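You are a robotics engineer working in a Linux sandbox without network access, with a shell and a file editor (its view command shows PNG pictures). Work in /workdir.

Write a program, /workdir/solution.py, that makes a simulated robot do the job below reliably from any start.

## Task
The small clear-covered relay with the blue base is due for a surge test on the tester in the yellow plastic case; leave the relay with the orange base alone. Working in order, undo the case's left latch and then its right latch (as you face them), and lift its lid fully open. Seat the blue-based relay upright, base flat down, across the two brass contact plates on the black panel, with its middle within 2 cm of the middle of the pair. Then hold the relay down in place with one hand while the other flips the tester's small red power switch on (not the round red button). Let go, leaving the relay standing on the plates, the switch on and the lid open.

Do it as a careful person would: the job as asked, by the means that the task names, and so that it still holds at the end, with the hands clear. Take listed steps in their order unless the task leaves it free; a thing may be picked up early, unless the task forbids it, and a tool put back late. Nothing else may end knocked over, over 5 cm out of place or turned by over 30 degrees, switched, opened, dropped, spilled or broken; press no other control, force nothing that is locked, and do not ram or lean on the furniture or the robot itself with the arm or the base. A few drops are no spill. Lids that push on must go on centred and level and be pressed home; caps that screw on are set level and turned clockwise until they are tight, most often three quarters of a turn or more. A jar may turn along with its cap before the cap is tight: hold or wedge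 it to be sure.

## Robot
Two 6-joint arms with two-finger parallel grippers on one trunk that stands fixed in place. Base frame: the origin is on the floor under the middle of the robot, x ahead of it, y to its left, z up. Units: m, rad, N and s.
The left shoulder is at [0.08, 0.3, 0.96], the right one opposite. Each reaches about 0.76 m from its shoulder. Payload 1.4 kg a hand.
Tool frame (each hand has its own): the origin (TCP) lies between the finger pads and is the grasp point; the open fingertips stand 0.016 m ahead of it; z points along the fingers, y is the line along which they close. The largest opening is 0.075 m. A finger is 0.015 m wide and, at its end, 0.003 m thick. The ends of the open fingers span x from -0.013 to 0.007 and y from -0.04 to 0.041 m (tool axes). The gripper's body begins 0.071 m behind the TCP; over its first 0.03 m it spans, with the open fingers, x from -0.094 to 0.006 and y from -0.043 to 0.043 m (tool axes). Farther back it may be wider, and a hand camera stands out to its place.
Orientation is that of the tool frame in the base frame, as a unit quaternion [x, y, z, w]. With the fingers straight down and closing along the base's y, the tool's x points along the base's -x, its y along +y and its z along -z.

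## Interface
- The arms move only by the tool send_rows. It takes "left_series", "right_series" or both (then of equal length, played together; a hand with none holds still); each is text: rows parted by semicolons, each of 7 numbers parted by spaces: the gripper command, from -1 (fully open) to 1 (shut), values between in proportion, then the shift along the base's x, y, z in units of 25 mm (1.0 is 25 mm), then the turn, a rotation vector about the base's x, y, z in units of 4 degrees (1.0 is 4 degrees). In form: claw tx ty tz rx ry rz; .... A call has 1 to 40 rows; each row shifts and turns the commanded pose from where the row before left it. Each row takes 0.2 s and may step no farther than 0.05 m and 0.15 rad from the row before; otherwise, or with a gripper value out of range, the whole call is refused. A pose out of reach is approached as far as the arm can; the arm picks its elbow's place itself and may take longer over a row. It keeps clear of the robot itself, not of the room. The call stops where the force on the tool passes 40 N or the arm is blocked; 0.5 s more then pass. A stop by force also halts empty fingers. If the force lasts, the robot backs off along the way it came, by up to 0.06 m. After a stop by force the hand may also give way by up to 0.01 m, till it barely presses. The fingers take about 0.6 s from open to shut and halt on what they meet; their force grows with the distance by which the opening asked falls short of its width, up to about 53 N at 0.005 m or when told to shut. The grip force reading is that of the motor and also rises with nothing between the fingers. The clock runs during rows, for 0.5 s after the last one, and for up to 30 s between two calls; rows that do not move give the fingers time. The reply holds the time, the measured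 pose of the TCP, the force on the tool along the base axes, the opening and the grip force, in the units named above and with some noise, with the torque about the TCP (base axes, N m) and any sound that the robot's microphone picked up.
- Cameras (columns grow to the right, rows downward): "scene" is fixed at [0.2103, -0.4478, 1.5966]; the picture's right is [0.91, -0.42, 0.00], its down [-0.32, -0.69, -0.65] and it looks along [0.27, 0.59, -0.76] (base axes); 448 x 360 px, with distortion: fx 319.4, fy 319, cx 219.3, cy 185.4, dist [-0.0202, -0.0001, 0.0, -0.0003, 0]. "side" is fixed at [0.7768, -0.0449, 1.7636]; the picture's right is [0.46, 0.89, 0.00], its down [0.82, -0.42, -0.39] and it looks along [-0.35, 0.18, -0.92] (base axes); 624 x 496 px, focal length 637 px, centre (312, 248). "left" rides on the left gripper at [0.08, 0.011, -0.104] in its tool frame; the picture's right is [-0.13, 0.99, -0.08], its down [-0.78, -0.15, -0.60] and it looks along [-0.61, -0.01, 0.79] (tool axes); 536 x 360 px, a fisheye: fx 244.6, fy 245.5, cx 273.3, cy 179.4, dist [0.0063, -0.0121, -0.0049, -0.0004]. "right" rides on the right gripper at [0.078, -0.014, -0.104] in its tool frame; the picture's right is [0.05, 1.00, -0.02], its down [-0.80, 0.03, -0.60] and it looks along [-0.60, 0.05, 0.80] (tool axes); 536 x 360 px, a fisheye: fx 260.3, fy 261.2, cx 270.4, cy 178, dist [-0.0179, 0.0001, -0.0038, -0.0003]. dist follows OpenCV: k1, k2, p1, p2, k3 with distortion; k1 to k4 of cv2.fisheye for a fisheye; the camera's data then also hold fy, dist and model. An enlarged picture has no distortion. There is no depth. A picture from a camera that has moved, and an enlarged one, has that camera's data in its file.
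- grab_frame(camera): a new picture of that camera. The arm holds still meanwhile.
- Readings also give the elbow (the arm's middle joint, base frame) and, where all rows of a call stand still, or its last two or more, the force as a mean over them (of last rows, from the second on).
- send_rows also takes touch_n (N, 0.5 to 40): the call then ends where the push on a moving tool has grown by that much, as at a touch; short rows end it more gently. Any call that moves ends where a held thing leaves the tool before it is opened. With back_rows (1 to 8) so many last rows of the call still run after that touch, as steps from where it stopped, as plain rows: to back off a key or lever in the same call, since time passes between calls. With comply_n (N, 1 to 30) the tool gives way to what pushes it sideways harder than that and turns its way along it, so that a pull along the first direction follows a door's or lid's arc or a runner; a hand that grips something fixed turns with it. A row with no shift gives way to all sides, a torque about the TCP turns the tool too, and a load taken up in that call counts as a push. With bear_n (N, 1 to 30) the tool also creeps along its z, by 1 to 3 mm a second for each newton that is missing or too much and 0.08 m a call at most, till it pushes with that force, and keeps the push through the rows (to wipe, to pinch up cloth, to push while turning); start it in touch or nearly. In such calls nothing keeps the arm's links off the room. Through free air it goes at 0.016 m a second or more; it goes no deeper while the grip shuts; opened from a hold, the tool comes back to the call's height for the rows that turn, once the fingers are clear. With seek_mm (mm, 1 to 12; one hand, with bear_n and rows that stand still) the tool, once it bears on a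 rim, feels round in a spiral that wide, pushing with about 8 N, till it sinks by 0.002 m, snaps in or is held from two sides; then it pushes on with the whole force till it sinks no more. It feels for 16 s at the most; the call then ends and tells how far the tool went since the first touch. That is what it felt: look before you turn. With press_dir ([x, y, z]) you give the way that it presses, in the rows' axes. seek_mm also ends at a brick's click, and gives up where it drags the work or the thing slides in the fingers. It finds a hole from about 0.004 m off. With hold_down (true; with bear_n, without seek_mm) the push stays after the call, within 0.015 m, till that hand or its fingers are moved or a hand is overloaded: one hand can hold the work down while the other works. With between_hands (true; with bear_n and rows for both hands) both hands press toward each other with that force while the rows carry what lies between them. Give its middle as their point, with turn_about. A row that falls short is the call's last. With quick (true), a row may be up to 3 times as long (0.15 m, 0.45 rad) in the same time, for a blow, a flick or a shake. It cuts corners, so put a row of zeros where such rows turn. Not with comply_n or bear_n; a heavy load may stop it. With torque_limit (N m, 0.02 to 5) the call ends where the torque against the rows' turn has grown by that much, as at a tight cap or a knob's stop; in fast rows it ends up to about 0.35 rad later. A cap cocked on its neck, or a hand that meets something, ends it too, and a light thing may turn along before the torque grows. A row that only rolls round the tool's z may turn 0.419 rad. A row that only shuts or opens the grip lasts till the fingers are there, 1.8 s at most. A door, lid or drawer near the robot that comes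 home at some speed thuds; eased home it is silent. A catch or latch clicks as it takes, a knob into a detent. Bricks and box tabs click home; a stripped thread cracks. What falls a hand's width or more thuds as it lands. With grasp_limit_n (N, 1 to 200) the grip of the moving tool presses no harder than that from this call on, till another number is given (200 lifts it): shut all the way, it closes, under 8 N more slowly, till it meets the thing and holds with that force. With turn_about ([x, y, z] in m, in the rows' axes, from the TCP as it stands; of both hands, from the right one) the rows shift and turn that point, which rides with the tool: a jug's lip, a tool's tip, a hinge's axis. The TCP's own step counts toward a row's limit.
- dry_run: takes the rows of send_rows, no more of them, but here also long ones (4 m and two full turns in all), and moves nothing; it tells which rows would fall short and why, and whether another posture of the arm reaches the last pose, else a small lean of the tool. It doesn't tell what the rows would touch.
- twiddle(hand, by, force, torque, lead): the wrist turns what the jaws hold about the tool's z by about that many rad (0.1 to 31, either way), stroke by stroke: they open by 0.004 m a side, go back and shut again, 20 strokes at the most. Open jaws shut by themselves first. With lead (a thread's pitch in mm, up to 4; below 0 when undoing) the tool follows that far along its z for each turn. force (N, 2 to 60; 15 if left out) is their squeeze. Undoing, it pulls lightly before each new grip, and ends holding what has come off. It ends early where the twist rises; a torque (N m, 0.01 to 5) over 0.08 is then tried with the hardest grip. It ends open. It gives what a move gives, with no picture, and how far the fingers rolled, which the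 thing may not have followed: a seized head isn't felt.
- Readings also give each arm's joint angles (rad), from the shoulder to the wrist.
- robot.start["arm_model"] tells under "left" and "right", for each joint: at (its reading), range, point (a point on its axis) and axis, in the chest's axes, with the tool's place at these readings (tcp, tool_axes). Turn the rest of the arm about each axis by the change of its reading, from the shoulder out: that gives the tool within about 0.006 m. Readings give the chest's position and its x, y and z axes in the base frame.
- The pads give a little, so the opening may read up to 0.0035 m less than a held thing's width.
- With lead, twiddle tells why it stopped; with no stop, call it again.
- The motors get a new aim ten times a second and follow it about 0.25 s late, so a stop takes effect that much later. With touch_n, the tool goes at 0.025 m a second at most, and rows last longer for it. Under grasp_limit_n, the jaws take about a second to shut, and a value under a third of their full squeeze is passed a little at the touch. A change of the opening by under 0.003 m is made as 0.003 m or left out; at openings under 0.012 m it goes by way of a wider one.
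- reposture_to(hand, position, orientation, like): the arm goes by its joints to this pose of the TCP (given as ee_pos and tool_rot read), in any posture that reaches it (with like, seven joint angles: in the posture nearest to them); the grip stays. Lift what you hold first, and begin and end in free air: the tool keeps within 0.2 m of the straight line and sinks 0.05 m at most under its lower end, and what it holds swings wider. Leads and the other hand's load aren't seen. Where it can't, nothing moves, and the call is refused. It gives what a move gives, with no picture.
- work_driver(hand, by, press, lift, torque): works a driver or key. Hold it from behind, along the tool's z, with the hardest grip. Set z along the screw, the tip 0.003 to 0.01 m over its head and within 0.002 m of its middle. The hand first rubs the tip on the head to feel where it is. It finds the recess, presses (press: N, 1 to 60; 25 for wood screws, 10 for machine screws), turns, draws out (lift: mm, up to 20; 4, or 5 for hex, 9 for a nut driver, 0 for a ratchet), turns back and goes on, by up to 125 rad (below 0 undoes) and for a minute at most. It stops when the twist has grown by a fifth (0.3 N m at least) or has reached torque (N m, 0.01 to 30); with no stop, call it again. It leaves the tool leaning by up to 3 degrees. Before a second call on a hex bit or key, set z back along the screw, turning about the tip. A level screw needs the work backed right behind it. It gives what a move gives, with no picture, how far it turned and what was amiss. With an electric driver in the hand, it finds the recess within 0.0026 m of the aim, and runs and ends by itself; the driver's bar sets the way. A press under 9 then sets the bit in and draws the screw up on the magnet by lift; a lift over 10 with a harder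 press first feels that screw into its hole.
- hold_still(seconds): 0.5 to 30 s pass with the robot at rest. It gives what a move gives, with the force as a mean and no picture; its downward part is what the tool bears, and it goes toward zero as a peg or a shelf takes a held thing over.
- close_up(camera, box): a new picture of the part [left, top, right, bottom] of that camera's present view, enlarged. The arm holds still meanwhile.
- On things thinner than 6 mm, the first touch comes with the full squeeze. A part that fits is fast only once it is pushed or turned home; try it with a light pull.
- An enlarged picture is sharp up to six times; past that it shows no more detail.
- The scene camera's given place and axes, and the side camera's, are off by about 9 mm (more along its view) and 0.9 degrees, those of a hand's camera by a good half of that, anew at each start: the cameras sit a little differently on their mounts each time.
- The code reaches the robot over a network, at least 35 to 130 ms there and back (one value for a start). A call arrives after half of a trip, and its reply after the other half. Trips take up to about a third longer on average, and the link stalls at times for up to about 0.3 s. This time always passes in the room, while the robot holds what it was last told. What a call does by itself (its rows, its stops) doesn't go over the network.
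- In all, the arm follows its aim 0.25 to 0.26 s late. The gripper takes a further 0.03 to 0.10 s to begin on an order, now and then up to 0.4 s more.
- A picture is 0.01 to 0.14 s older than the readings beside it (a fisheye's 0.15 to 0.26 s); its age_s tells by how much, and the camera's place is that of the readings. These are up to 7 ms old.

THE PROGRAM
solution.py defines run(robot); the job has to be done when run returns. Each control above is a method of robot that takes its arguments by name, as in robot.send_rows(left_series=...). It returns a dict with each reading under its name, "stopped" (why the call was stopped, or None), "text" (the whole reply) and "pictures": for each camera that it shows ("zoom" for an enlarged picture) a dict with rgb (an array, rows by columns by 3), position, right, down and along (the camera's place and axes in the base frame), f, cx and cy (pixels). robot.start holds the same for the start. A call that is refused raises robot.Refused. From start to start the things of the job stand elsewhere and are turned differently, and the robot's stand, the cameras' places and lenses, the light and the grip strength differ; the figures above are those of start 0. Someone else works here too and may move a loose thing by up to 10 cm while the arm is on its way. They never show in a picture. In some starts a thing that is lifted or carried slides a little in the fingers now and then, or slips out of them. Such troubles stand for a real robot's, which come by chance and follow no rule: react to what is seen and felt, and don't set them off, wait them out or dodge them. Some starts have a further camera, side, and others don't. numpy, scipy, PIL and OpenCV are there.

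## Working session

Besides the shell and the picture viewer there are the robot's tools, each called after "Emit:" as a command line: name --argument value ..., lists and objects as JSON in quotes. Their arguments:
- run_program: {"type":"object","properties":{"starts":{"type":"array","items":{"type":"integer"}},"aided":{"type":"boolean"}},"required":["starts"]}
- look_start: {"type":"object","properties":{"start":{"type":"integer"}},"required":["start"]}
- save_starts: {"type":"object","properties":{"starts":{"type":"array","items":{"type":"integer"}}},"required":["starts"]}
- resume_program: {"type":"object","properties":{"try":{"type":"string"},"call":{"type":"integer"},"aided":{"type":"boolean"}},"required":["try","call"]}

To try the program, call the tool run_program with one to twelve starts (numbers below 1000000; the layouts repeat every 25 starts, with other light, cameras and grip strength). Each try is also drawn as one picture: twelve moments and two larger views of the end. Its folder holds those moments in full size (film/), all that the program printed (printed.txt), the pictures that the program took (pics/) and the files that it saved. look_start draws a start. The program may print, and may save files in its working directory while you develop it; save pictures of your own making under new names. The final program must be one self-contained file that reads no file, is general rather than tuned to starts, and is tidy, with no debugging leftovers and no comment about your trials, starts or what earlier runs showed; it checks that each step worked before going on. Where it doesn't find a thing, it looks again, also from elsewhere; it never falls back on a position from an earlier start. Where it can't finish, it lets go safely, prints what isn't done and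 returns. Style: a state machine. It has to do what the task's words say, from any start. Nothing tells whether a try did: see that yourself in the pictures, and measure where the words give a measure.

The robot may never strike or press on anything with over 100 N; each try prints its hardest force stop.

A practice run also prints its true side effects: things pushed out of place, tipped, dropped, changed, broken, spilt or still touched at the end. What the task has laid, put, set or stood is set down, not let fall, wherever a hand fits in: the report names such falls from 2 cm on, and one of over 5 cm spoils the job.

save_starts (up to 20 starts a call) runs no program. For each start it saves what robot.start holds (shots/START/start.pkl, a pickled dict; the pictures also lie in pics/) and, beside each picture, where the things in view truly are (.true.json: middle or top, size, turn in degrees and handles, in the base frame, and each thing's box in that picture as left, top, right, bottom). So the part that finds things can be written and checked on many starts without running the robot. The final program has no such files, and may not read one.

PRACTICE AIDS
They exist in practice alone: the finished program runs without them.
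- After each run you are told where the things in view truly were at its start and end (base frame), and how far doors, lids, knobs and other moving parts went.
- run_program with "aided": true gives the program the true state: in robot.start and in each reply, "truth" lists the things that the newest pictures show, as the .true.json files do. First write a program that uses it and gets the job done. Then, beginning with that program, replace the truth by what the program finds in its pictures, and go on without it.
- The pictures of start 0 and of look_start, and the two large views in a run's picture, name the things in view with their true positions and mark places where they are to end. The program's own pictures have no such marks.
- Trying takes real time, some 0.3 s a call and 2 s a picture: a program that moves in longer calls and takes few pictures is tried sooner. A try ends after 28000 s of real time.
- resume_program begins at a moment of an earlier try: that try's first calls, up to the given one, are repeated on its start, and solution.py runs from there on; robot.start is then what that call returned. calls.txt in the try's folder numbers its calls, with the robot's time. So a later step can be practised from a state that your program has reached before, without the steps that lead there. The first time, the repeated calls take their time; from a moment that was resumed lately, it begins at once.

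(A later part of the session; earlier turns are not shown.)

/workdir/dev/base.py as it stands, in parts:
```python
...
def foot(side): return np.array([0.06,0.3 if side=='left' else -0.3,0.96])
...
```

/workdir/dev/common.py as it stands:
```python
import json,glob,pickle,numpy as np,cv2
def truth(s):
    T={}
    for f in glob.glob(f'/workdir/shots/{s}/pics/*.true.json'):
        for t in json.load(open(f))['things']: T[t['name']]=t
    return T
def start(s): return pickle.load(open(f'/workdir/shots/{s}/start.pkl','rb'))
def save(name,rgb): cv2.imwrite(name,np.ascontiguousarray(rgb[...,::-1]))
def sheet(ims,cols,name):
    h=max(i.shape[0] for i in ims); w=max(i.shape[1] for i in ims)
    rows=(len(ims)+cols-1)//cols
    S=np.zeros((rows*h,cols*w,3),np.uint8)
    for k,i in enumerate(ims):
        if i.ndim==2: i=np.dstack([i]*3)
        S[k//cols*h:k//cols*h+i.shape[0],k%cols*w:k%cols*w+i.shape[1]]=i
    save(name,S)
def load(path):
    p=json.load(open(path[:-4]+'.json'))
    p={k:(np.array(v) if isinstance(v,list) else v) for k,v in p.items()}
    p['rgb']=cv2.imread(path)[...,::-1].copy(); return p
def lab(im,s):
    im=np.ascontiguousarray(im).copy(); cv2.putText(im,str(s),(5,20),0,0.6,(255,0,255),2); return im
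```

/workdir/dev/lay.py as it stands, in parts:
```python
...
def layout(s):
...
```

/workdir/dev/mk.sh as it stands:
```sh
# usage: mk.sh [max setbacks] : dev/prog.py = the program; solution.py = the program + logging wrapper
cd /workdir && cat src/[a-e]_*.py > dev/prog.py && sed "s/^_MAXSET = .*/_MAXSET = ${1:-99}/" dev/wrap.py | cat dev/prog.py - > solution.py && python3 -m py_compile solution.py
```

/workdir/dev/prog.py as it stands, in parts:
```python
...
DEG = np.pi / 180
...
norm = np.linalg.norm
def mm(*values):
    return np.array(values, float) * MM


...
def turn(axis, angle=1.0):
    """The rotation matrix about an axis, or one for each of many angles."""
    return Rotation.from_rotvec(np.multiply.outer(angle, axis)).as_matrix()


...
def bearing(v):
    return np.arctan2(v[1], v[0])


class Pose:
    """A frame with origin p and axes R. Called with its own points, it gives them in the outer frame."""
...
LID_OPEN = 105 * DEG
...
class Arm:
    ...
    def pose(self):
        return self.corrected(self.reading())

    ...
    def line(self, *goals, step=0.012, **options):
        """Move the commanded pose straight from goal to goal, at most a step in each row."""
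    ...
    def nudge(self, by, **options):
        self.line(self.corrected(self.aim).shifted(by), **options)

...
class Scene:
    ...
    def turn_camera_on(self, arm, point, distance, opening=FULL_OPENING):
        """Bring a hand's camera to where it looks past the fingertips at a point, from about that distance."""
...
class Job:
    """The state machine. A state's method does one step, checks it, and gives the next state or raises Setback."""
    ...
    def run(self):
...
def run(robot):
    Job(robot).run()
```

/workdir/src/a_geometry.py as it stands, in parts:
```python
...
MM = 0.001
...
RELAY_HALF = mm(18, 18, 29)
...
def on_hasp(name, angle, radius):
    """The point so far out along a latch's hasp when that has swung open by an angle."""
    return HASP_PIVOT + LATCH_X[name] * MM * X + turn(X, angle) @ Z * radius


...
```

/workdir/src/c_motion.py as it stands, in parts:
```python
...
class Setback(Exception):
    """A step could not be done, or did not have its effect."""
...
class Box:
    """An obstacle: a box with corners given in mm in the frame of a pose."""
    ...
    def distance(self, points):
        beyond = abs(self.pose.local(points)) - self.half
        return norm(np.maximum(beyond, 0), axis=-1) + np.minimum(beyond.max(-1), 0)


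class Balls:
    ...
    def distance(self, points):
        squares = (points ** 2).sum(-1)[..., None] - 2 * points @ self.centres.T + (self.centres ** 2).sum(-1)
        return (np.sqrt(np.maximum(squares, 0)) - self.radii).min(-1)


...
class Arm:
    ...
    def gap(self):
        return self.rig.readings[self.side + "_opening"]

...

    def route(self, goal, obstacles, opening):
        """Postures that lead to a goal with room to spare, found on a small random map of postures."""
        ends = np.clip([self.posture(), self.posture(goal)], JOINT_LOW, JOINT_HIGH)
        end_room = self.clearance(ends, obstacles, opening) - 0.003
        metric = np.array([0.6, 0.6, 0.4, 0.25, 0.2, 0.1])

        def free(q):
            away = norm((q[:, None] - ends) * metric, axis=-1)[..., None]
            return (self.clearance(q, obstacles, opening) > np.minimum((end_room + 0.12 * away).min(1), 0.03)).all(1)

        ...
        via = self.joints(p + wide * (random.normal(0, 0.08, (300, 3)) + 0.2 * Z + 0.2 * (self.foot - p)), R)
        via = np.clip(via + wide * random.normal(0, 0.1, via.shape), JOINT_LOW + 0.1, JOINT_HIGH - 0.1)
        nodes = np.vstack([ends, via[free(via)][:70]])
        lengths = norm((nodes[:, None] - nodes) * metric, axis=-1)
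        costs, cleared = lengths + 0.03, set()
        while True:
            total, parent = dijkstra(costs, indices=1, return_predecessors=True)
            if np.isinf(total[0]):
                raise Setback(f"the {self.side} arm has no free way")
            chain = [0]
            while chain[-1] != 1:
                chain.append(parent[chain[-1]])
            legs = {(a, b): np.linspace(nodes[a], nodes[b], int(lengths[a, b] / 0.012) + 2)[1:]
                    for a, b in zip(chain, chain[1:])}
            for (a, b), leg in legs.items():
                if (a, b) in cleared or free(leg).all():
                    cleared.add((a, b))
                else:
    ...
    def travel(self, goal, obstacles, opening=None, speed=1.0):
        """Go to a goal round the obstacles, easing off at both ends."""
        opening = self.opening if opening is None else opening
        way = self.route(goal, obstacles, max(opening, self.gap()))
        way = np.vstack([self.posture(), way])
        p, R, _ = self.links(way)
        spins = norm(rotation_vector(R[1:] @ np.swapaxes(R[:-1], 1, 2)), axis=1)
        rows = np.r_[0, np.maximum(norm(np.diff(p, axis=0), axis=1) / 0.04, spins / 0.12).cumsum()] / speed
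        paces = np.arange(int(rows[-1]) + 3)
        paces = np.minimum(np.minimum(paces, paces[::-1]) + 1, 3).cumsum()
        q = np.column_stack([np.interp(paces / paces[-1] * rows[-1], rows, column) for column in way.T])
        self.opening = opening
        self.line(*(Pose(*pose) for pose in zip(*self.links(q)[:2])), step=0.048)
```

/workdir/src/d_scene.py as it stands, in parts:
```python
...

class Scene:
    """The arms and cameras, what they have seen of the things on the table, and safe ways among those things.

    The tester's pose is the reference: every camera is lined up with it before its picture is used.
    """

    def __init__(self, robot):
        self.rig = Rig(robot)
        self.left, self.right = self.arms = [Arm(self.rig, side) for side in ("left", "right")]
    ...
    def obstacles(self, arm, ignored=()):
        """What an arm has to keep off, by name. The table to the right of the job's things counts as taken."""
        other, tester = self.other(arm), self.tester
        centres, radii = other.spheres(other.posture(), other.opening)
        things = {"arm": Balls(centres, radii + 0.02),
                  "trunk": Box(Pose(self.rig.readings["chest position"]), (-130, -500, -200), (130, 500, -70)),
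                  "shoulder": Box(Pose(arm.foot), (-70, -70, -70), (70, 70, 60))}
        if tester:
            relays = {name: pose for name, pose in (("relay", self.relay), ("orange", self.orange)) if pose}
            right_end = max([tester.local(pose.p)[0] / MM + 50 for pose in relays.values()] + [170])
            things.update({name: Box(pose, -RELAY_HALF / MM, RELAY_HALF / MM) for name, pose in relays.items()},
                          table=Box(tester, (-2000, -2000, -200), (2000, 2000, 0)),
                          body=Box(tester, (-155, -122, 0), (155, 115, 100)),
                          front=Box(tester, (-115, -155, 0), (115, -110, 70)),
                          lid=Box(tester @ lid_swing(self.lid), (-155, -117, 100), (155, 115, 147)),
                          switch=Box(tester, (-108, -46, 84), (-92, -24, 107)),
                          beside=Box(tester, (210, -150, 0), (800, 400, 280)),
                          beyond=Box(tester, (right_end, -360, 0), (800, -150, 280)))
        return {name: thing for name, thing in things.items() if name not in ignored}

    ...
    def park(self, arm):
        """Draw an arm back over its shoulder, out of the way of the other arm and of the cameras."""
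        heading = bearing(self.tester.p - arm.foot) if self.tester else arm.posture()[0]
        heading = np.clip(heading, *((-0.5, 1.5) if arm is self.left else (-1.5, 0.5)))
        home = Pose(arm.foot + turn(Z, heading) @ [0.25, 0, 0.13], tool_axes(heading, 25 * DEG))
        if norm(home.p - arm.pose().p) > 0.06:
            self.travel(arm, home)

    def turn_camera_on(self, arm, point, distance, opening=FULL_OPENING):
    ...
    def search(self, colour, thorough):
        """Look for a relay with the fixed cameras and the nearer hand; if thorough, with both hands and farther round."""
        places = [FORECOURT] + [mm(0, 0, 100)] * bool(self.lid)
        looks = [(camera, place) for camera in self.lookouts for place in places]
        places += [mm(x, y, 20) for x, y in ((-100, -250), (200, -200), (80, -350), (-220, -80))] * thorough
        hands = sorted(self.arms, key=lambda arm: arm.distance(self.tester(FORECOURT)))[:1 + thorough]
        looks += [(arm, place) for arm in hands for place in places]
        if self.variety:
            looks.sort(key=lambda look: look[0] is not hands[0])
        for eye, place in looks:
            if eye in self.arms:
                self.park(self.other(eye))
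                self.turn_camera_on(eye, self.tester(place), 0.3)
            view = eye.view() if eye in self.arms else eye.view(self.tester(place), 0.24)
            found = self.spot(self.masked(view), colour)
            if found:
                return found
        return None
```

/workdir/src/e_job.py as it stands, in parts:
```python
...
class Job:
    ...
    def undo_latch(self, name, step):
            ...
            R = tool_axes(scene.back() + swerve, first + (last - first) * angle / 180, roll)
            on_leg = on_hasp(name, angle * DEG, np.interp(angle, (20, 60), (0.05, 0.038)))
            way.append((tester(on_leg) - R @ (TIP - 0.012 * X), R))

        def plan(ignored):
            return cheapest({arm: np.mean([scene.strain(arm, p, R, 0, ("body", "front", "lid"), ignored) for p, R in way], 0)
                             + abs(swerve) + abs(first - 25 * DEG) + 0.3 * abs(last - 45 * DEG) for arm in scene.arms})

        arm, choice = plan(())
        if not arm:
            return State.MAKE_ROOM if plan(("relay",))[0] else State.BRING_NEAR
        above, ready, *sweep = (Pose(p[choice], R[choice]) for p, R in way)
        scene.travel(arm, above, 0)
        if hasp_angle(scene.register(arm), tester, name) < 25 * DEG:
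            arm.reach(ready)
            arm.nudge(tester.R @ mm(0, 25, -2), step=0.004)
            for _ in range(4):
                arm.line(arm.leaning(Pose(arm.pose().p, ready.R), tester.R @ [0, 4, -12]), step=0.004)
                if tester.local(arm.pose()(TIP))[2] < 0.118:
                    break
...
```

```bash
cd /workdir/dev && cat > fake.py <<'E'
import sys,time,traceback
from common import *
from lay import layout
import prog
from prog import *
class Fake:
    class Refused(Exception): pass
    def __init__(s,n): s.start=start(n); s.r=dict(s.start); s.n=0
    def send_rows(s,left_series=None,right_series=None,**k):
        h='left' if left_series else 'right'; s.n+=1
        p=np.array(s.r[h+'_ee_pos']); R=Rotation.from_quat(s.r[h+'_tool_rot'])
        for row in (left_series or right_series).split(';'):
            v=np.array(row.split(),float); assert norm(v[1:4])<=2 and norm(v[4:])*4*DEG<=.15
            p=p+v[1:4]*.025; R=Rotation.from_rotvec(v[4:]*4*DEG)*R
        st=[f.name for f in traceback.extract_stack()]; gap=(1-v[0])/2*.075
        if gap<1e-4 and 'grip' in st: s.held=0.0144 if 'open_lid' in st else 0.016 if 'slide_tester' in st else 0.033
        if gap>1e-4: s.held=0
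        s.r.update({h+'_ee_pos':p,h+'_tool_rot':R.as_quat(),h+'_opening':max(gap,s.held),'stopped':None}); return s.r
def go(n,relay=None):
    T,O,C=layout(n); C=Pose(O,C); j=Job(Fake(n)); sc=j.scene; out=[]
    rel=lambda k:Pose(T[k]['centre'],turn(Z,T[k]['yaw']*DEG)) if k in T else Pose(C(mm(140,-280,29)))
    def ft(): sc.tester=C
    sc.find_tester=ft; sc.track_tester=lambda:None; sc.register=lambda a:None; sc.masked=lambda v:v
    sc.calibrate=lambda a:sc.turn_camera_on(a,C(mm(0,0,120)),0.3)
    sc.search=lambda c,t:rel('110 volt relay') if c is orange else (C@relay if relay else rel('24 volt relay')); sc.spot=lambda v,c:sc.relay
    j.look_at_relay=lambda a:None; cnt=[0]
    def ha(*a): cnt[0]+=1; return 0 if cnt[0]%2 else 3
    prog.hasp_angle=ha; prog.lever_is_on=lambda *a:True; sc.lid_angle=lambda *a:LID_OPEN
    for a in sc.arms:
        a.view=lambda *x:None; a.feel=lambda g,d,e,a=a:a.line(g) or True; a.leaning=lambda p,f:p
    tr=sc.travel
    def travel(arm,goal,*a,**k):
        who=sys._getframe(1).f_code.co_name; z=goal.R[:,2]@sc.tester.R
        if who not in('park','turn_camera_on'): out.append(f"{who[:4]}:{arm.side[0].upper()}{bearing(z)/DEG-90:.0f}/{np.arccos(-z[2].clip(-1,1))/DEG:.0f}")
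        tr(arm,goal,*a,**k)
    sc.travel=travel; sl=j.slide_tester
    def slide(s): out.append(str((s@C.R*1000)[:2].round().astype(int))); sl(s)
    j.slide_tester=slide
    t=time.time(); j.run(); print(n,' '.join(out),f'{time.time()-t:.0f}s',sc.rig.robot.n,flush=True)
if __name__=='__main__':
    for n in map(int,sys.argv[1:]) if sys.argv[1:] else range(25): go(n)
E
python3 fake.py 2>&1 | uniq | cut -c1-260
```

```text
Traceback (most recent call last):
  File "/workdir/dev/fake.py", line 41, in <module>
    for n in map(int,sys.argv[1:]) if sys.argv[1:] else range(25): go(n)
                                                                   ~~^^^
  File "/workdir/dev/fake.py", line 39, in go
    t=time.time(); j.run(); print(n,' '.join(out),f'{time.time()-t:.0f}s',sc.rig.robot.n,flush=True)
                   ~~~~~^^
  File "/workdir/dev/prog.py", line 951, in run
    self.clear_hands()
    ~~~~~~~~~~~~~~~~^^
  File "/workdir/dev/prog.py", line 968, in clear_hands
    self.scene.park(arm)
    ~~~~~~~~~~~~~~~^^^^^
  File "/workdir/dev/prog.py", line 796, in park
    self.travel(arm, home)
    ~~~~~~~~~~~^^^^^^^^^^^
  File "/workdir/dev/fake.py", line 33, in travel
    who=sys._getframe(1).f_code.co_name; z=goal.R[:,2]@sc.tester.R
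                                                       ^^^^^^^^^^^
AttributeError: 'NoneType' object has no attribute 'R'
```

```bash
cd /workdir && python3 - <<'E'
p='src/d_scene.py'; s=open(p).read()
s=s.replace('''        if norm(home.p - arm.pose().p) > 0.06:
            self.travel(arm, home)
''','''        if not self.tester and arm.pose().p[2] < arm.foot[2]:
            arm.nudge(0.1 * Z - 0.02 * turn(Z, heading) @ X, step=0.025)
        if norm(home.p - arm.pose().p) > 0.06:
            self.travel(arm, home)
''')
open(p,'w').write(s)
E
sh dev/mk.sh 0; cd dev; sed -i 's/z=goal.R\[:,2\]@sc.tester.R/z=goal.R[:,2]@C.R/' fake.py; wc -l ../src/*; python3 fake.py 2>&1 | uniq | cut -c1-260
```

```text
  134 ../src/a_geometry.py
  279 ../src/b_sight.py
  306 ../src/c_motion.py
  179 ../src/d_scene.py
  473 ../src/e_job.py
 1371 total
0 undo:L0/25 undo:R0/35 open:L0/60 move:L-90/50 move:L-40/50 [  0 -20] slid:L0/40 pois:L-5/50 hold:R12/70 2s 85
1 undo:R0/25 undo:R0/30 open:L-15/60 [  0 -50] slid:R0/40 move:R20/50 move:R-20/50 pois:L0/50 hold:R-6/55 [ 0 50] slid:R0/40 2s 98
2 undo:R0/25 undo:R-10/25 open:L0/60 [-10 -50] slid:R0/35 move:R-63/50 move:R-10/50 pois:L0/50 hold:R-12/55 [10 50] slid:R0/40 1s 98
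3 undo:R0/25 undo:R0/25 open:R0/55 move:R-260/35 move:R-20/35 [ -20 -110] slid:R0/25 pois:L-20/65 hold:R6/20 [ 20 110] slid:R0/25 1s 104
4 undo:R0/25 undo:R0/25 open:R0/55 move:R-166/35 move:R-60/35 [-30 -90] slid:R0/25 pois:L-20/65 hold:R8/20 [30 90] slid:R0/25 1s 102
Setback in switching on while the relay is held down: the right arm has no free way.
5 undo:L0/25 undo:R0/30 open:L0/60 [-20 -30] slid:R0/40 move:L-113/50 move:L-60/50 pois:L0/50 hold:R10/65 pois:L5/45 hold:R10/65 pois:L0/50 hold:R10/65 pois:L0/50 hold:R10/65 pois:L5/45 hold:R-0/70 [20 30] slid:R0/40 3s 116
6 undo:L0/25 undo:L-10/45 open:L0/60 move:L-53/30 move:L-70/30 [ -70 -190] slid:L0/40 pois:R-25/65 hold:L-76/20 [ 69 188] slid:L0/25 1s 112
7 undo:R0/25 undo:R0/25 open:R0/55 move:R-33/35 move:R0/35 [ -40 -120] slid:R0/25 pois:L-20/65 hold:R3/20 [ 40 120] slid:R-10/25 2s 106
8 undo:L0/25 undo:R0/25 open:L0/60 move:L-35/45 move:L-60/45 pois:L0/50 hold:R-4/60 1s 76
9 undo:R0/25 undo:R-10/25 open:L-5/60 move:R-18/45 move:R-10/45 pois:L0/50 hold:R-13/50 1s 76
10 undo:R0/25 undo:R0/25 open:L-5/60 move:R9/55 move:R-10/55 pois:L0/45 hold:R-9/60 1s 76
11 undo:R0/25 undo:R0/25 open:R0/55 move:R-99/25 move:R-20/25 [-20 -60] slid:R0/25 pois:L-45/65 hold:R-8/20 [19 57] slid:R0/25 2s 98
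12 undo:R0/25 undo:R0/30 open:L0/60 move:L-47/45 move:L-60/45 pois:L0/45 hold:R9/65 1s 76
13 undo:R0/25 undo:R0/25 open:L-5/60 move:R-26/50 move:R0/50 pois:L0/50 hold:R-5/60 2s 76
14 undo:R0/25 undo:R0/25 open:R0/55 move:R-81/45 move:R-40/45 [ -10 -110] slid:R0/35 pois:L-20/65 hold:R15/20 [ 10 110] slid:R0/35 1s 104
15 undo:L0/25 undo:R0/25 open:L0/60 move:R28/45 move:R10/45 pois:L0/50 hold:R15/50 2s 76
16 undo:L0/25 undo:R0/25 open:L0/60 move:R-18/50 move:R10/50 pois:L0/50 hold:R11/55 1s 76
17 undo:R0/25 undo:R0/25 open:L-15/60 move:R-110/45 move:R-10/45 pois:L0/50 hold:R-7/50 2s 76
18 undo:R-0/30 undo:R-0/30 open:L-5/60 [-50 -30] slid:R-0/40 move:L-37/50 move:L-60/50 pois:L0/50 hold:R-6/65 [50 30] slid:R-0/40 1s 98
19 undo:L0/25 undo:R0/30 open:L-5/60 [-20 -60] slid:R0/40 move:L-113/50 move:L-60/50 pois:L0/50 hold:R-1/60 [19 57] slid:R0/40 2s 98
20 undo:R0/25 undo:R0/25 open:R0/55 move:R-95/25 move:R-60/25 [-30 -70] slid:R0/25 pois:L-20/60 hold:R5/20 [30 70] slid:R-5/25 2s 100
21 undo:R0/25 undo:R0/25 open:R0/55 move:R-65/35 move:R-50/35 [ -60 -130] slid:R-5/25 pois:L-30/65 hold:R-8/20 [ 59 127] slid:R-10/25 1s 106
22 undo:L0/25 undo:R0/25 open:L0/60 move:L-30/40 move:L-50/40 pois:L0/50 hold:R10/55 2s 76
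23 undo:R0/25 [  0 -20] slid:R0/40 [  0 -20] slid:R0/40 [  0 -20] slid:R-5/40 [-20 -20] slid:R0/30 undo:R-10/25 open:L-5/55 move:R-31/45 move:R-10/45 pois:L0/50 hold:R-3/50 [20 80] slid:R0/40 3s 125
24 undo:R0/25 undo:R0/25 open:L0/60 move:L-33/50 move:L-60/50 pois:L0/50 hold:R-5/65 1s 76
```

```bash
cd /workdir && python3 - <<'E'
p='src/d_scene.py'; s=open(p).read()
s=s.replace("/ MM + 50 for pose in relays.values()] + [170])","/ MM + 60 for pose in relays.values()] + [205])")
s=s.replace("Box(tester, (210, -150, 0)","Box(tester, (220, -150, 0)")
open(p,'w').write(s)
p='src/c_motion.py'; s=open(p).read()
s=s.replace('''    def route(self, goal, obstacles, opening):
        """Postures that lead to a goal with room to spare, found on a small random map of postures."""''','''    def route(self, goal, obstacles, opening, room):
        """Postures that lead to a goal with that much room to spare, found on a small random map; else None."""''')
s=s.replace("np.minimum((end_room + 0.12 * away).min(1), 0.03)","np.minimum((end_room + 4 * room * away).min(1), room)")
s=s.replace('''                raise Setback(f"the {self.side} arm has no free way")
            chain''','''                return None
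            chain''')
s=s.replace('''        way = self.route(goal, obstacles, max(opening, self.gap()))
''','''        for room in (0.03, 0.02, 0.01):
            way = self.route(goal, obstacles, max(opening, self.gap()), room)
            if way is not None:
                break
        else:
            raise Setback(f"the {self.side} arm has no free way")
''')
open(p,'w').write(s)
p='src/e_job.py'; s=open(p).read()
s=s.replace('''        arm, choice = plan(())
        if not arm:
''','''        arm, choice = plan(())
        tab = [on_hasp(name, np.linspace(0, np.pi, 20), 0.054) + side * X for side in (-0.013, 0, 0.013)]
        if not arm or scene.relay and relay_box(scene.relay).distance(tester(np.vstack(tab))).min() < 0.008:
''')
open(p,'w').write(s)
p='src/d_scene.py'; s=open(p).read()
s=s.replace("Box(pose, -RELAY_HALF / MM, RELAY_HALF / MM) for name","relay_box(pose) for name")
s=s.replace('''class Scene:''','''def relay_box(pose):
    return Box(pose, -RELAY_HALF / MM, RELAY_HALF / MM)


class Scene:''')
open(p,'w').write(s)
E
sh dev/mk.sh 0; cd dev; python3 fake.py 5 10 23 21 2>&1 | uniq | cut -c1-260
```

```text
5 undo:L0/25 undo:R0/30 open:L0/60 [-20 -30] slid:R0/40 move:L-113/50 move:L-50/50 pois:L0/50 hold:R10/65 [20 30] slid:R0/40 2s 96
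10 undo:R0/25 move:R9/45 move:R-80/45 undo:R0/25 open:L-5/60 move:R-80/55 move:R-10/55 pois:L0/45 hold:R-9/60 2s 86
23 undo:R0/25 undo:R-10/30 open:L0/60 move:L-121/45 move:L-70/45 pois:L0/50 hold:R7/60 2s 76
21 undo:R0/25 undo:R0/25 open:R0/55 move:R-65/35 move:R-50/35 [ -60 -130] slid:R-5/25 pois:L-30/65 hold:R-8/20 [ 59 127] slid:R-10/25 2s 106
```

Emit:
run_program --starts '[22]' --aided true

```text
start 22: the program ran to its end; ended at 235 s after 90 calls; force stops 0; side effects: none; picture: runs/020_start22/film.png
truly, at the start (base frame, m): surge counter tester left latch middle [0.438, 0.161, 0.851], turned to 0.0 degrees (shut 0.0, open 168.0); surge counter tester right latch middle [0.51, -0.023, 0.851], turned to 0.0 degrees (shut 0.0, open 168.0); surge counter tester lid middle [0.589, 0.114, 0.876], turned to -0.0 degrees (shut 0.0, open 105.0); 24 volt relay middle [0.396, 0.018, 0.773], turned 81.0 degrees; 110 volt relay middle [0.513, -0.152, 0.773], turned -135.0 degrees; surge counter tester middle [0.568, 0.106, 0.794], turned -69.0 degrees; deep black case left handle middle [0.656, -0.152, 0.849], turned to -0.0 degrees (shut 0.0, open 90.0)
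truly, at the end (base frame, m): surge counter tester left latch middle [0.438, 0.164, 0.775], turned to 168.0 degrees (shut 0.0, open 168.0); surge counter tester right latch middle [0.507, -0.022, 0.775], turned to 168.0 degrees (shut 0.0, open 168.0); surge counter tester lid middle [0.755, 0.177, 0.946], turned to 105.0 degrees (shut 0.0, open 105.0); 24 volt relay middle [0.685, 0.069, 0.855], turned 47.0 degrees; counter tester contact pad top [0.619, 0.046, 0.828], turned -69.0 degrees; surge counter tester power switch middle [0.521, 0.196, 0.84], turned to -18.0 degrees (shut -18.0, open 18.0); deep black case left latch middle [0.548, -0.315, 0.966], turned to 0.0 degrees (shut 0.0, open 168.0); surge counter tester fire button middle [0.537, 0.138, 0.832], slid to -0.0 (shut 0.0, open 0.004); 110 volt relay middle [0.513, -0.152, 0.773], turned -135.0 degrees; surge counter tester middle [0.572, 0.108, 0.794], turned -69.0 degrees
truly, parts that move: surge counter tester left latch turns from 0 (shut) to 168 (open) degrees: 0 at the start, 0 to 168 on the way, 168 at the end; surge counter tester right latch turns from 0 (shut) to 168 (open) degrees: 0 at the start, 0 to 168 on the way, 168 at the end; surge counter tester lid turns from 0 (shut) to 105 (open) degrees: -0 at the start, -0 to 105 on the way, 105 at the end; deep black case left handle turns from 0 (shut) to 90 (open) degrees: -0 at the start, -0 to -0 on the way, -0 at the end; deep black case left latch turns from 0 (shut) to 168 (open) degrees: 0 at the start, 0 to 0 on the way, 0 at the end; deep black case lid turns from 0 (shut) to 100 (open) degrees: -0 at the start, -0 to -0 on the way, -0 at the end; surge counter tester power switch turns from -18 (shut) to 18 (open) degrees: -18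 at the start, -18 to -18 on the way, -18 at the end; surge counter tester fire button slides from 0 (shut) to 4 (open) mm: -0 at the start, -0 to -0 on the way, -0 at the end
Setback in setting the relay aside: no hand can get at the relay.
aborted
calls 91 cpu 101
```

```bash
cd /workdir && sed -e 's/  */ /g' -e 's/\[ /[/g' runs/020_start22/log.txt | cut -c1-230
```

```text
[2] l park/nudge 5 tip [376.4 297.9 963.8] h-236 t1 y180 F [3.4 0.2 -1. ] gap 75.0 
[3] l travel/travel 6 tip [316.7 299.6 1076.3] h-90 t25 y180 F [3.4 -0.3 3.3] gap 75.0 
[4] r park/nudge 5 tip [285. -299.9 964.6] h51 t1 y-180 F [0. 0.3 -2.3] gap 75.0 
[5] r travel/travel 6 tip [317.2 -300.7 1071.4] h-90 t24 y180 F [-0.1 0. -2.4] gap 75.0 
[6] find_tester side 0.84 (array([586.6, 98.8, 736.7]), np.float64(-68.8))
[7] find_tester scene 0.64 (array([586.6, 115.6, 746.4]), np.float64(-68.4))
[8] l travel/travel 9 tip [-100.5 -95.5 192.5] h-42 t20 y-132 F [-3.1 -2.9 -0.5] gap 75.0 
[9] fit calibrate left 0.54 moved [2.6 1.7 -6.2] [-0. 0. 0.]
[10] fit register left 0.85 moved [-0.3 18.1 4. ] [-1. 1.6 2.8]
[10] corr l [-3.2 -15.1 -7. ] offset [-3.2 -15.1 -7. ] skew [-0.4 -1.2 3.2]
[11] l travel/travel 8 tip [-203.7 -224.1 339.1] h-41 t25 y-133 F [1.7 1.5 1.5] gap 75.0 
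[12] r travel/travel 11 tip [71.3 -170.7 220.3] h16 t21 y-75 F [-1.1 2.7 3.6] gap 75.0 
[13] fit calibrate right 0.53 moved [2. 0.5 -1.7] [-0. 0. 0.]
[14] fit register right 0.85 moved [-9.4 16.9 1.3] [-0.7 1.2 3.4]
[14] corr r [-3.9 -11.6 -5.7] offset [-3.9 -11.6 -5.7] skew [1.3 -1.3 3.1]
[15] r travel/travel 9 tip [146. -378.2 338.4] h8 t26 y-82 F [-1. 1.3 1.3] gap 75.0 
[16] find_relay side orange 0.73 [219.7 -168.7 32.5] h-90 t180 y114
[17] find_relay side blue 0.55 [20.7 -218.9 27. ] h-90 t180 y59
[17] == SURVEY -> LEFT_LATCH cpu 22 t 28 TRUE case [588.9 114.5 745. ] -68.4 left =0.0 right=0.0 lid=-0.0 24 [18.8 -214.9 28. ] yaw 59 tilt 0 110 [219.9 -168.5 28. ] yaw 23 tilt 0
[18] fit track_tester side 0.84 moved [-0. -0. 0.] [0. 0. 0.]
[19] l travel/travel 10 tip [-97.6 -150. 169.4] h-1 t25 y-180 F [-0.2 0.4 0.5] gap 0.0 
[20] fit register left 0.82 moved [-1.7 -0.4 -0.4] [-0.3 0.1 -0.6]
[20] corr l [1. -2.2 0.1] offset [-2.2 -17.3 -6.8] skew [-0.7 -0.8 2.8]
[20] hasp 0 TRUE case [588.9 114.5 745. ] -68.4 left =0.0 right=0.0 lid=-0.0 24 [18.8 -214.9 28. ] yaw 59 tilt 0 110 [219.9 -168.5 28. ] yaw 23 tilt 0
[21] l undo_latch/reach 4 tip [-97.7 -125.2 133.3] h-0 t26 y-180 F [0.6 -0.8 2.4] gap 0.0 
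[22] l reach/settle 1 tip [-99.2 -124.2 128.8] h0 t25 y-180 F [0.5 -1.1 2.2] gap 0.0 
[23] l undo_latch/nudge 7 tip [-101. -110.8 122. ] h1 t23 y180 F [-3.7 -6.7 0.4] gap 0.0 
[24] l left_latch/undo_latch 10 tip [-101.2 -111.7 111.5] h0 t23 y180 F [3.2 -0.6 8.2] gap 0.0 
[25] l undo_latch/grip 3 tip [-101.2 -116.1 113.9] h0 t23 y-180 F [1. -3. 10.9] gap 10.0 
[26] l undo_latch/relax 2 tip [-101.3 -114.8 113.7] h-0 t23 y-180 F [-0.6 -0.5 0.1] gap 0.2 
[27] l left_latch/undo_latch 19 tip [-111.6 -132. 25.5] h0 t43 y179 F [-0.5 -4.6 3. ] gap 0.0 
[28] l left_latch/undo_latch 14 tip [-98.9 -160. 159.1] h1 t25 y180 F [-2.7 -2. -2.4] gap 0.2 
[29] fit register left 0.82 moved [1. 2.5 -0.1] [-0.4 0.3 0.1]
[29] corr l [-1.9 -3.4 -0.7] offset [-4.1 -20.7 -7.5] skew [-1.1 -0.6 2.9]
[29] hasp 164 TRUE case [589.8 114.8 745. ] -68.6 left =168.0 right=0.0 lid=-0.0 24 [19.4 -215.7 28. ] yaw 60 tilt 0 110 [220.3 -168.9 28. ] yaw 24 tilt 0
[29] == LEFT_LATCH -> RIGHT_LATCH cpu 26 t 62 TRUE case [589.8 114.8 745. ] -68.6 left =168.0 right=0.0 lid=-0.0 24 [19.4 -215.7 28. ] yaw 60 tilt 0 110 [220.3 -168.9 28. ] yaw 24 tilt 0
[30] l travel/travel 11 tip [-204.7 -225.4 333.8] h-42 t25 y-132 F [0.4 -0.5 -3.1] gap 0.2 
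[31] fit track_tester side 0.87 moved [0.6 0.1 0. ] [0. 0. -0.1]
[32] r travel/travel 17 tip [96.7 -150.8 170. ] h1 t25 y-179 F [0.1 2.8 2.7] gap 0.0 
[33] fit register right 0.84 moved [-7.9 -0.3 -6.5] [-0.6 3. -0.2]
[33] corr r [-1.3 -2. -0.5] offset [-5.2 -13.6 -6.2] skew [-1.6 -1.8 2.6]
[33] hasp 0 TRUE case [589.8 114.8 745. ] -68.6 left =168.0 right=0.0 lid=-0.0 24 [19.4 -215.7 28. ] yaw 60 tilt 0 110 [220.3 -168.9 28. ] yaw 24 tilt 0
[34] r undo_latch/reach 4 tip [99.9 -128.9 129.5] h-1 t25 y-180 F [0.6 -6.7 -0.7] gap 0.0 
[35] r reach/settle 1 tip [98.1 -122.8 130.7] h-0 t26 y-180 F [0.7 -0.7 0.2] gap 0.0 
[36] r reach/settle 1 tip [98.9 -123.5 129.1] h-0 t25 y180 F [0.5 -4.2 0.2] gap 0.0 
[37] r undo_latch/nudge 7 tip [97.7 -112.9 122.6] h-0 t22 y180 F [0.1 -9.1 0.9] gap 0.0 
[38] r right_latch/undo_latch 17 tip [100. -114.3 110.9] h-1 t24 y180 F [-0.6 2.3 9.9] gap 0.0 
[39] r undo_latch/grip 3 tip [100.2 -118.1 113.2] h-2 t23 y180 F [-0. -1.4 11.4] gap 9.0 
[40] r undo_latch/relax 5 tip [99. -117. 112.6] h-1 t23 y180 F [0.7 -7.7 -1. ] gap 0.0 
[41] r right_latch/undo_latch 19 tip [84.6 -132.3 24.6] h0 t43 y-180 F [1.1 -1.4 1. ] gap 0.0 
[42] r right_latch/undo_latch 14 tip [97.9 -160.5 162.1] h-1 t25 y180 F [0.4 -3.9 -1.3] gap 0.0 
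[43] fit register right 0.84 moved [-2.6 -0.2 -1.3] [-0.2 0.4 0.3]
[43] corr r [0.6 0.1 -0.1] offset [-4.6 -13.5 -6.4] skew [-2.1 -1.9 2.9]
[43] hasp 168 TRUE case [589.9 114.5 745. ] -68.4 left =168.0 right=168.0 lid=-0.0 24 [18.5 -215.8 28. ] yaw 59 tilt 0 110 [219.6 -169.5 28. ] yaw 23 tilt 0
[43] == RIGHT_LATCH -> OPEN_LID cpu 30 t 94 TRUE case [589.9 114.5 745. ] -68.4 left =168.0 right=168.0 lid=-0.0 24 [18.5 -215.8 28. ] yaw 59 tilt 0 110 [219.6 -169.5 28. ] yaw 23 tilt 0
[44] r travel/travel 17 tip [146.2 -378.9 336. ] h7 t25 y-83 F [0.9 0.6 -1.4] gap 0.0 
[45] fit track_tester side 0.89 moved [1.1 0.4 0. ] [0. 0. -0.]
[46] l travel/travel 11 tip [-97.7 -166.3 125.3] h-1 t55 y-90 F [-0.2 0.9 2.8] gap 40.2 
[47] fit register left 0.81 moved [1.1 0.7 -6.6] [0.7 1.2 1.4]
[47] corr l [-3.2 6.1 2.1] offset [-7.2 -14.7 -5.4] skew [0.7 -1.4 2.9]
[48] l open_lid/reach 5 tip [-99.9 -120.2 103.9] h0 t55 y-90 F [-1.8 -1.6 1.3] gap 40.2 
[49] l open_lid/nudge 1 tip [-101.4 -114.2 102.6] h1 t55 y-90 F [-3. -2.4 0.2] gap 40.2 
[50] l open_lid/grip 3 tip [-101.6 -113.7 102.8] h1 t55 y-91 F [-1.5 -2.8 1.8] gap 14.8 
[51] l <module>/open_lid 40 tip [-100.2 200.3 323.8] h-0 t78 y-93 F [-8. -13.8 -2.7] gap 14.8 
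[52] l open_lid/grip 3 tip [-97.7 206.2 327.1] h-0 t80 y-87 F [-0.9 -0.7 0.7] gap 39.8 
[53] l open_lid/nudge 5 tip [-97. 173.4 355.2] h-0 t80 y-90 F [4.7 6.2 1.3] gap 39.8 
[53] == OPEN_LID -> SEAT_RELAY cpu 32 t 120 TRUE case [593.1 116.5 745. ] -69.5 left =168.0 right=168.0 lid=105.0 24 [23.2 -219.1 28. ] yaw 61 tilt 0 110 [223.4 -169. 28. ] yaw 25 tilt 0
[54] l travel/travel 13 tip [-204.5 -222.7 338.5] h-41 t26 y-132 F [1.5 0.8 0.7] gap 39.8 
[55] fit track_tester side 0.58 moved [3.7 1.9 0. ] [0. 0. -0.4]
[55] fit track_tester side 0.58 moved [3.8 2. 0. ] [0. 0. -0.5]
[56] l travel/travel 11 tip [12. -237.7 96.6] h-31 t45 y-120 F [-0.7 0.3 1.9] gap 55.8 
[57] find_relay left blue 0.56 [17.1 -221.2 31.2] h-90 t180 y60
[57] fit look_at_relay left 0.60 moved [-0.1 0. 0. ] [0.3 -1.2 -0.1]
[57] corr l [1.6 0.3 -1.6] offset [-5.7 -14.3 -7.1] skew [1. -0.3 2.6]
[57] relay [17. -221.3 29. ] h-17 t180 y60 TRUE case [593.1 116.5 745. ] -69.5 left =168.0 right=168.0 lid=105.0 24 [23.2 -219.1 28. ] yaw 61 tilt 0 110 [223.4 -169. 28. ] yaw 25 tilt 0 power=-18.0 fire =-0.0
[58] l move_relay/reach 3 tip [17.1 -229.5 66.7] h-31 t45 y-120 F [-1. -0.4 1.5] gap 55.8 
[59] l reach/settle 1 tip [14.1 -227.5 64. ] h-30 t45 y-120 F [-2.6 -0.5 2. ] gap 55.8 
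[60] l move_relay/nudge 3 tip [16.4 -213.7 30.3] h-29 t45 y-120 F [-2.7 -1.5 0.8] gap 55.8 
[61] l move_relay/settle 1 tip [20.8 -212.4 32. ] h-30 t45 y-120 F [-5. -2.3 2.3] gap 55.8 
[62] l move_relay/grip 3 tip [21.9 -212.7 31.9] h-30 t45 y-120 F [-2.6 -0.6 0.9] gap 34.8 
[63] l move_relay/nudge 4 tip [16.4 -214.2 60.6] h-29 t44 y-121 F [1.4 0.4 -5.6] gap 34.8 
[64] l travel/travel 22 tip [82.3 0.9 148.9] h-70 t44 y-160 F [-9.1 -11.7 -2.6] gap 34.8 
[65] fit register left 0.57 moved [5.2 -1.4 -8.9] [-1.4 1.3 -1.1]
[65] corr l [-7.6 -2.3 7.7] offset [-13.3 -16.6 0.6] skew [-1.1 -0.2 3.1]
[66] l move_relay/settle 1 tip [82.2 1.3 152.6] h-68 t45 y-160 F [-5.8 -7.6 -1.5] gap 34.8 
[67] l feel/nudge 2 tip [83.9 2.6 145. ] h-68 t45 y-160 F [-2.6 -4. 0.2] gap 34.8 
[68] l feel/nudge 2 tip [82.5 2.3 132.6] h-68 t44 y-160 F [4.9 5.6 1.4] gap 34.8 
[69] l feel/nudge 1 tip [82.6 2.4 127.5] h-68 t45 y-160 F [0.5 -0.2 0.9] gap 34.8 
[70] l feel/nudge 1 tip [83.5 3.2 125.3] h-68 t45 y-160 F [-0.6 -0.7 1.5] gap 34.8 
[71] l feel/nudge 1 tip [84.8 4.8 124.9] h-68 t45 y-160 F [-4.3 -6.7 1.3] gap 34.8 
[72] l feel/nudge 1 tip [86.5 6.6 124.9] h-68 t46 y-161 F [4. 4.3 2.5] gap 34.8 
[73] l move_relay/grip 3 tip [84.2 4.3 117.6] h-68 t46 y-160 F [0.6 1. 0.2] gap 55.8 
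[74] l move_relay/nudge 6 tip [54.7 -6.1 169. ] h-68 t45 y-160 F [2.8 2.6 -1.5] gap 55.8 
[75] fit register left 0.59 moved [-9.6 0.7 6.1] [0.2 0.4 1.3]
[75] corr l [7.4 -0.3 -5.9] offset [-5.9 -16.9 -5.3] skew [-0.3 -0.6 4.1]
[76] find_relay left blue 0.57 [81. 10.6 116.8] h-90 t180 y108
[76] fit look_at_relay left 0.63 moved [-0.4 -0.6 -0.2] [-0.1 -1.6 1.3]
[76] corr l [1.6 -0.1 -2.9] offset [-4.3 -17. -8.2] skew [0.5 0.6 3.3]
[76] relay [81.4 10. 113. ] h-23 t180 y110 TRUE case [593.1 116.5 745. ] -69.5 left =168.0 right=168.0 lid=105.0 24 [88.4 9.5 112. ] yaw 20 tilt 0 110 [223.4 -169. 28. ] yaw 25 tilt 0 power=-18.0 fire =-0.0
[76] == SEAT_RELAY -> SWITCH_ON cpu 59 t 170 TRUE case [593.1 116.5 745. ] -69.5 left =168.0 right=168.0 lid=105.0 24 [88.4 9.5 112. ] yaw 20 tilt 0 110 [223.4 -169. 28. ] yaw 25 tilt 0 power=-18.0 fire =-0.0
[77] l travel/travel 13 tip [-202.6 -223.9 338.7] h-42 t26 y-132 F [1.2 2.3 2. ] gap 55.8 
[78] fit track_tester side 0.58 moved [3.7 1.9 0. ] [0. 0. -0.4]
[78] fit track_tester side 0.58 moved [3.8 1.9 0. ] [0. 0. -0.5]
[79] l travel/travel 10 tip [-99.1 -72.3 139.2] h-0 t50 y-89 F [3.6 1.9 2.5] gap 0.2 
[80] fit register left 0.71 moved [-0.8 -1. -8.4] [0. 1.8 -0.4]
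[80] corr l [-4.7 0.3 4.7] offset [-9. -16.7 -3.6] skew [0.7 -1.2 2.5]
[81] r travel/travel 14 tip [80.3 11.5 192.3] h9 t56 y-80 F [-0.4 1.2 2.3] gap 0.0 
[82] fit register right 0.67 moved [-4.6 13.6 -4.7] [2. 0.2 -0.5]
[82] corr r [4.5 -6.3 7.8] offset [-0.1 -19.8 1.4] skew [-1.5 -1.1 1.1]
[83] find_relay right blue 0.52 [96.9 11.9 120. ] h-90 t180 y113
[83] fit look_at_relay right 0.56 moved [0.9 0.3 -0.7] [0.9 -0.1 -0.2]
[83] corr r [0.2 1.4 -6.3] offset [0.1 -18.4 -4.9] skew [-1.1 -0.6 0.5]
[83] relay [97. 12.9 113. ] h69 t180 y113 TRUE case [593.1 116.5 745. ] -69.5 left =168.0 right=168.0 lid=105.0 24 [88.4 9.5 112. ] yaw 20 tilt 0 110 [223.4 -169. 28. ] yaw 25 tilt 0 power=-18.0 fire =-0.0
[83] == SWITCH_ON -> SEAT_RELAY cpu 79 t 197 TRUE case [593.1 116.5 745. ] -69.5 left =168.0 right=168.0 lid=105.0 24 [88.4 9.5 112. ] yaw 20 tilt 0 110 [223.4 -169. 28. ] yaw 25 tilt 0 power=-18.0 fire =-0.0
[84] l travel/travel 10 tip [-203.8 -226. 335.8] h-42 t25 y-132 F [1.6 -0.3 -1.1] gap 0.2 
[85] r travel/travel 13 tip [147.9 -376.8 338.8] h7 t26 y-82 F [0.8 2.1 1. ] gap 0.0 
[86] fit track_tester side 0.58 moved [3.7 1.9 0. ] [0. 0. -0.4]
[86] fit track_tester side 0.58 moved [3.8 1.9 0. ] [0. 0. -0.5]
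[87] l travel/travel 12 tip [69.9 3. 178.4] h-66 t50 y-156 F [-6.4 -7.7 -0.7] gap 56.4 
[88] fit register left 0.56 moved [2.7 35.3 25. ] [2.7 3.7 -4.4]
[88] corr l [-6.7 -26.5 -20.1] offset [-15.6 -43.2 -23.6] skew [-3. -5.7 0.2]
[89] find_relay left blue 0.46 [95.9 51.1 98.3] h-90 t180 y120
[89] fit look_at_relay left 0.49 moved [0.7 -0.4 -0.5] [-0. 0.7 -1.1]
[89] corr l [-0.8 -0. 14.3] offset [-16.4 -43.2 -9.3] skew [-3.3 -6.2 0.5]
[89] relay [96.5 51.6 113. ] h-17 t180 y118 TRUE case [593.1 116.5 745. ] -69.5 left =168.0 right=168.0 lid=105.0 24 [76.6 69.4 110. ] yaw 27 tilt 0 110 [223.4 -169. 28. ] yaw 25 tilt 0 power=-18.0 fire =-0.0
[89] == SEAT_RELAY -> MAKE_ROOM cpu 94 t 224 TRUE case [593.1 116.5 745. ] -69.5 left =168.0 right=168.0 lid=105.0 24 [76.6 69.4 110. ] yaw 27 tilt 0 110 [223.4 -169. 28. ] yaw 25 tilt 0 power=-18.0 fire =-0.0
[90] l travel/travel 13 tip [-201.6 -225.2 338. ] h-43 t26 y-133 F [2.2 2.1 2.6] gap 56.4 
[91] fit track_tester side 0.58 moved [3.7 1.9 0. ] [0. 0. -0.4]
[91] fit track_tester side 0.58 moved [3.8 1.9 0. ] [0. 0. -0.4]
[91] !! SETBACK no hand can get at the relay TRUE case [593.1 116.5 745. ] -69.5 left =168.0 right=168.0 lid=105.0 24 [76.6 69.4 110. ] yaw 27 tilt 0 110 [223.4 -169. 28. ] yaw 25 tilt 0 power=-18.0 fire =-0.0
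```

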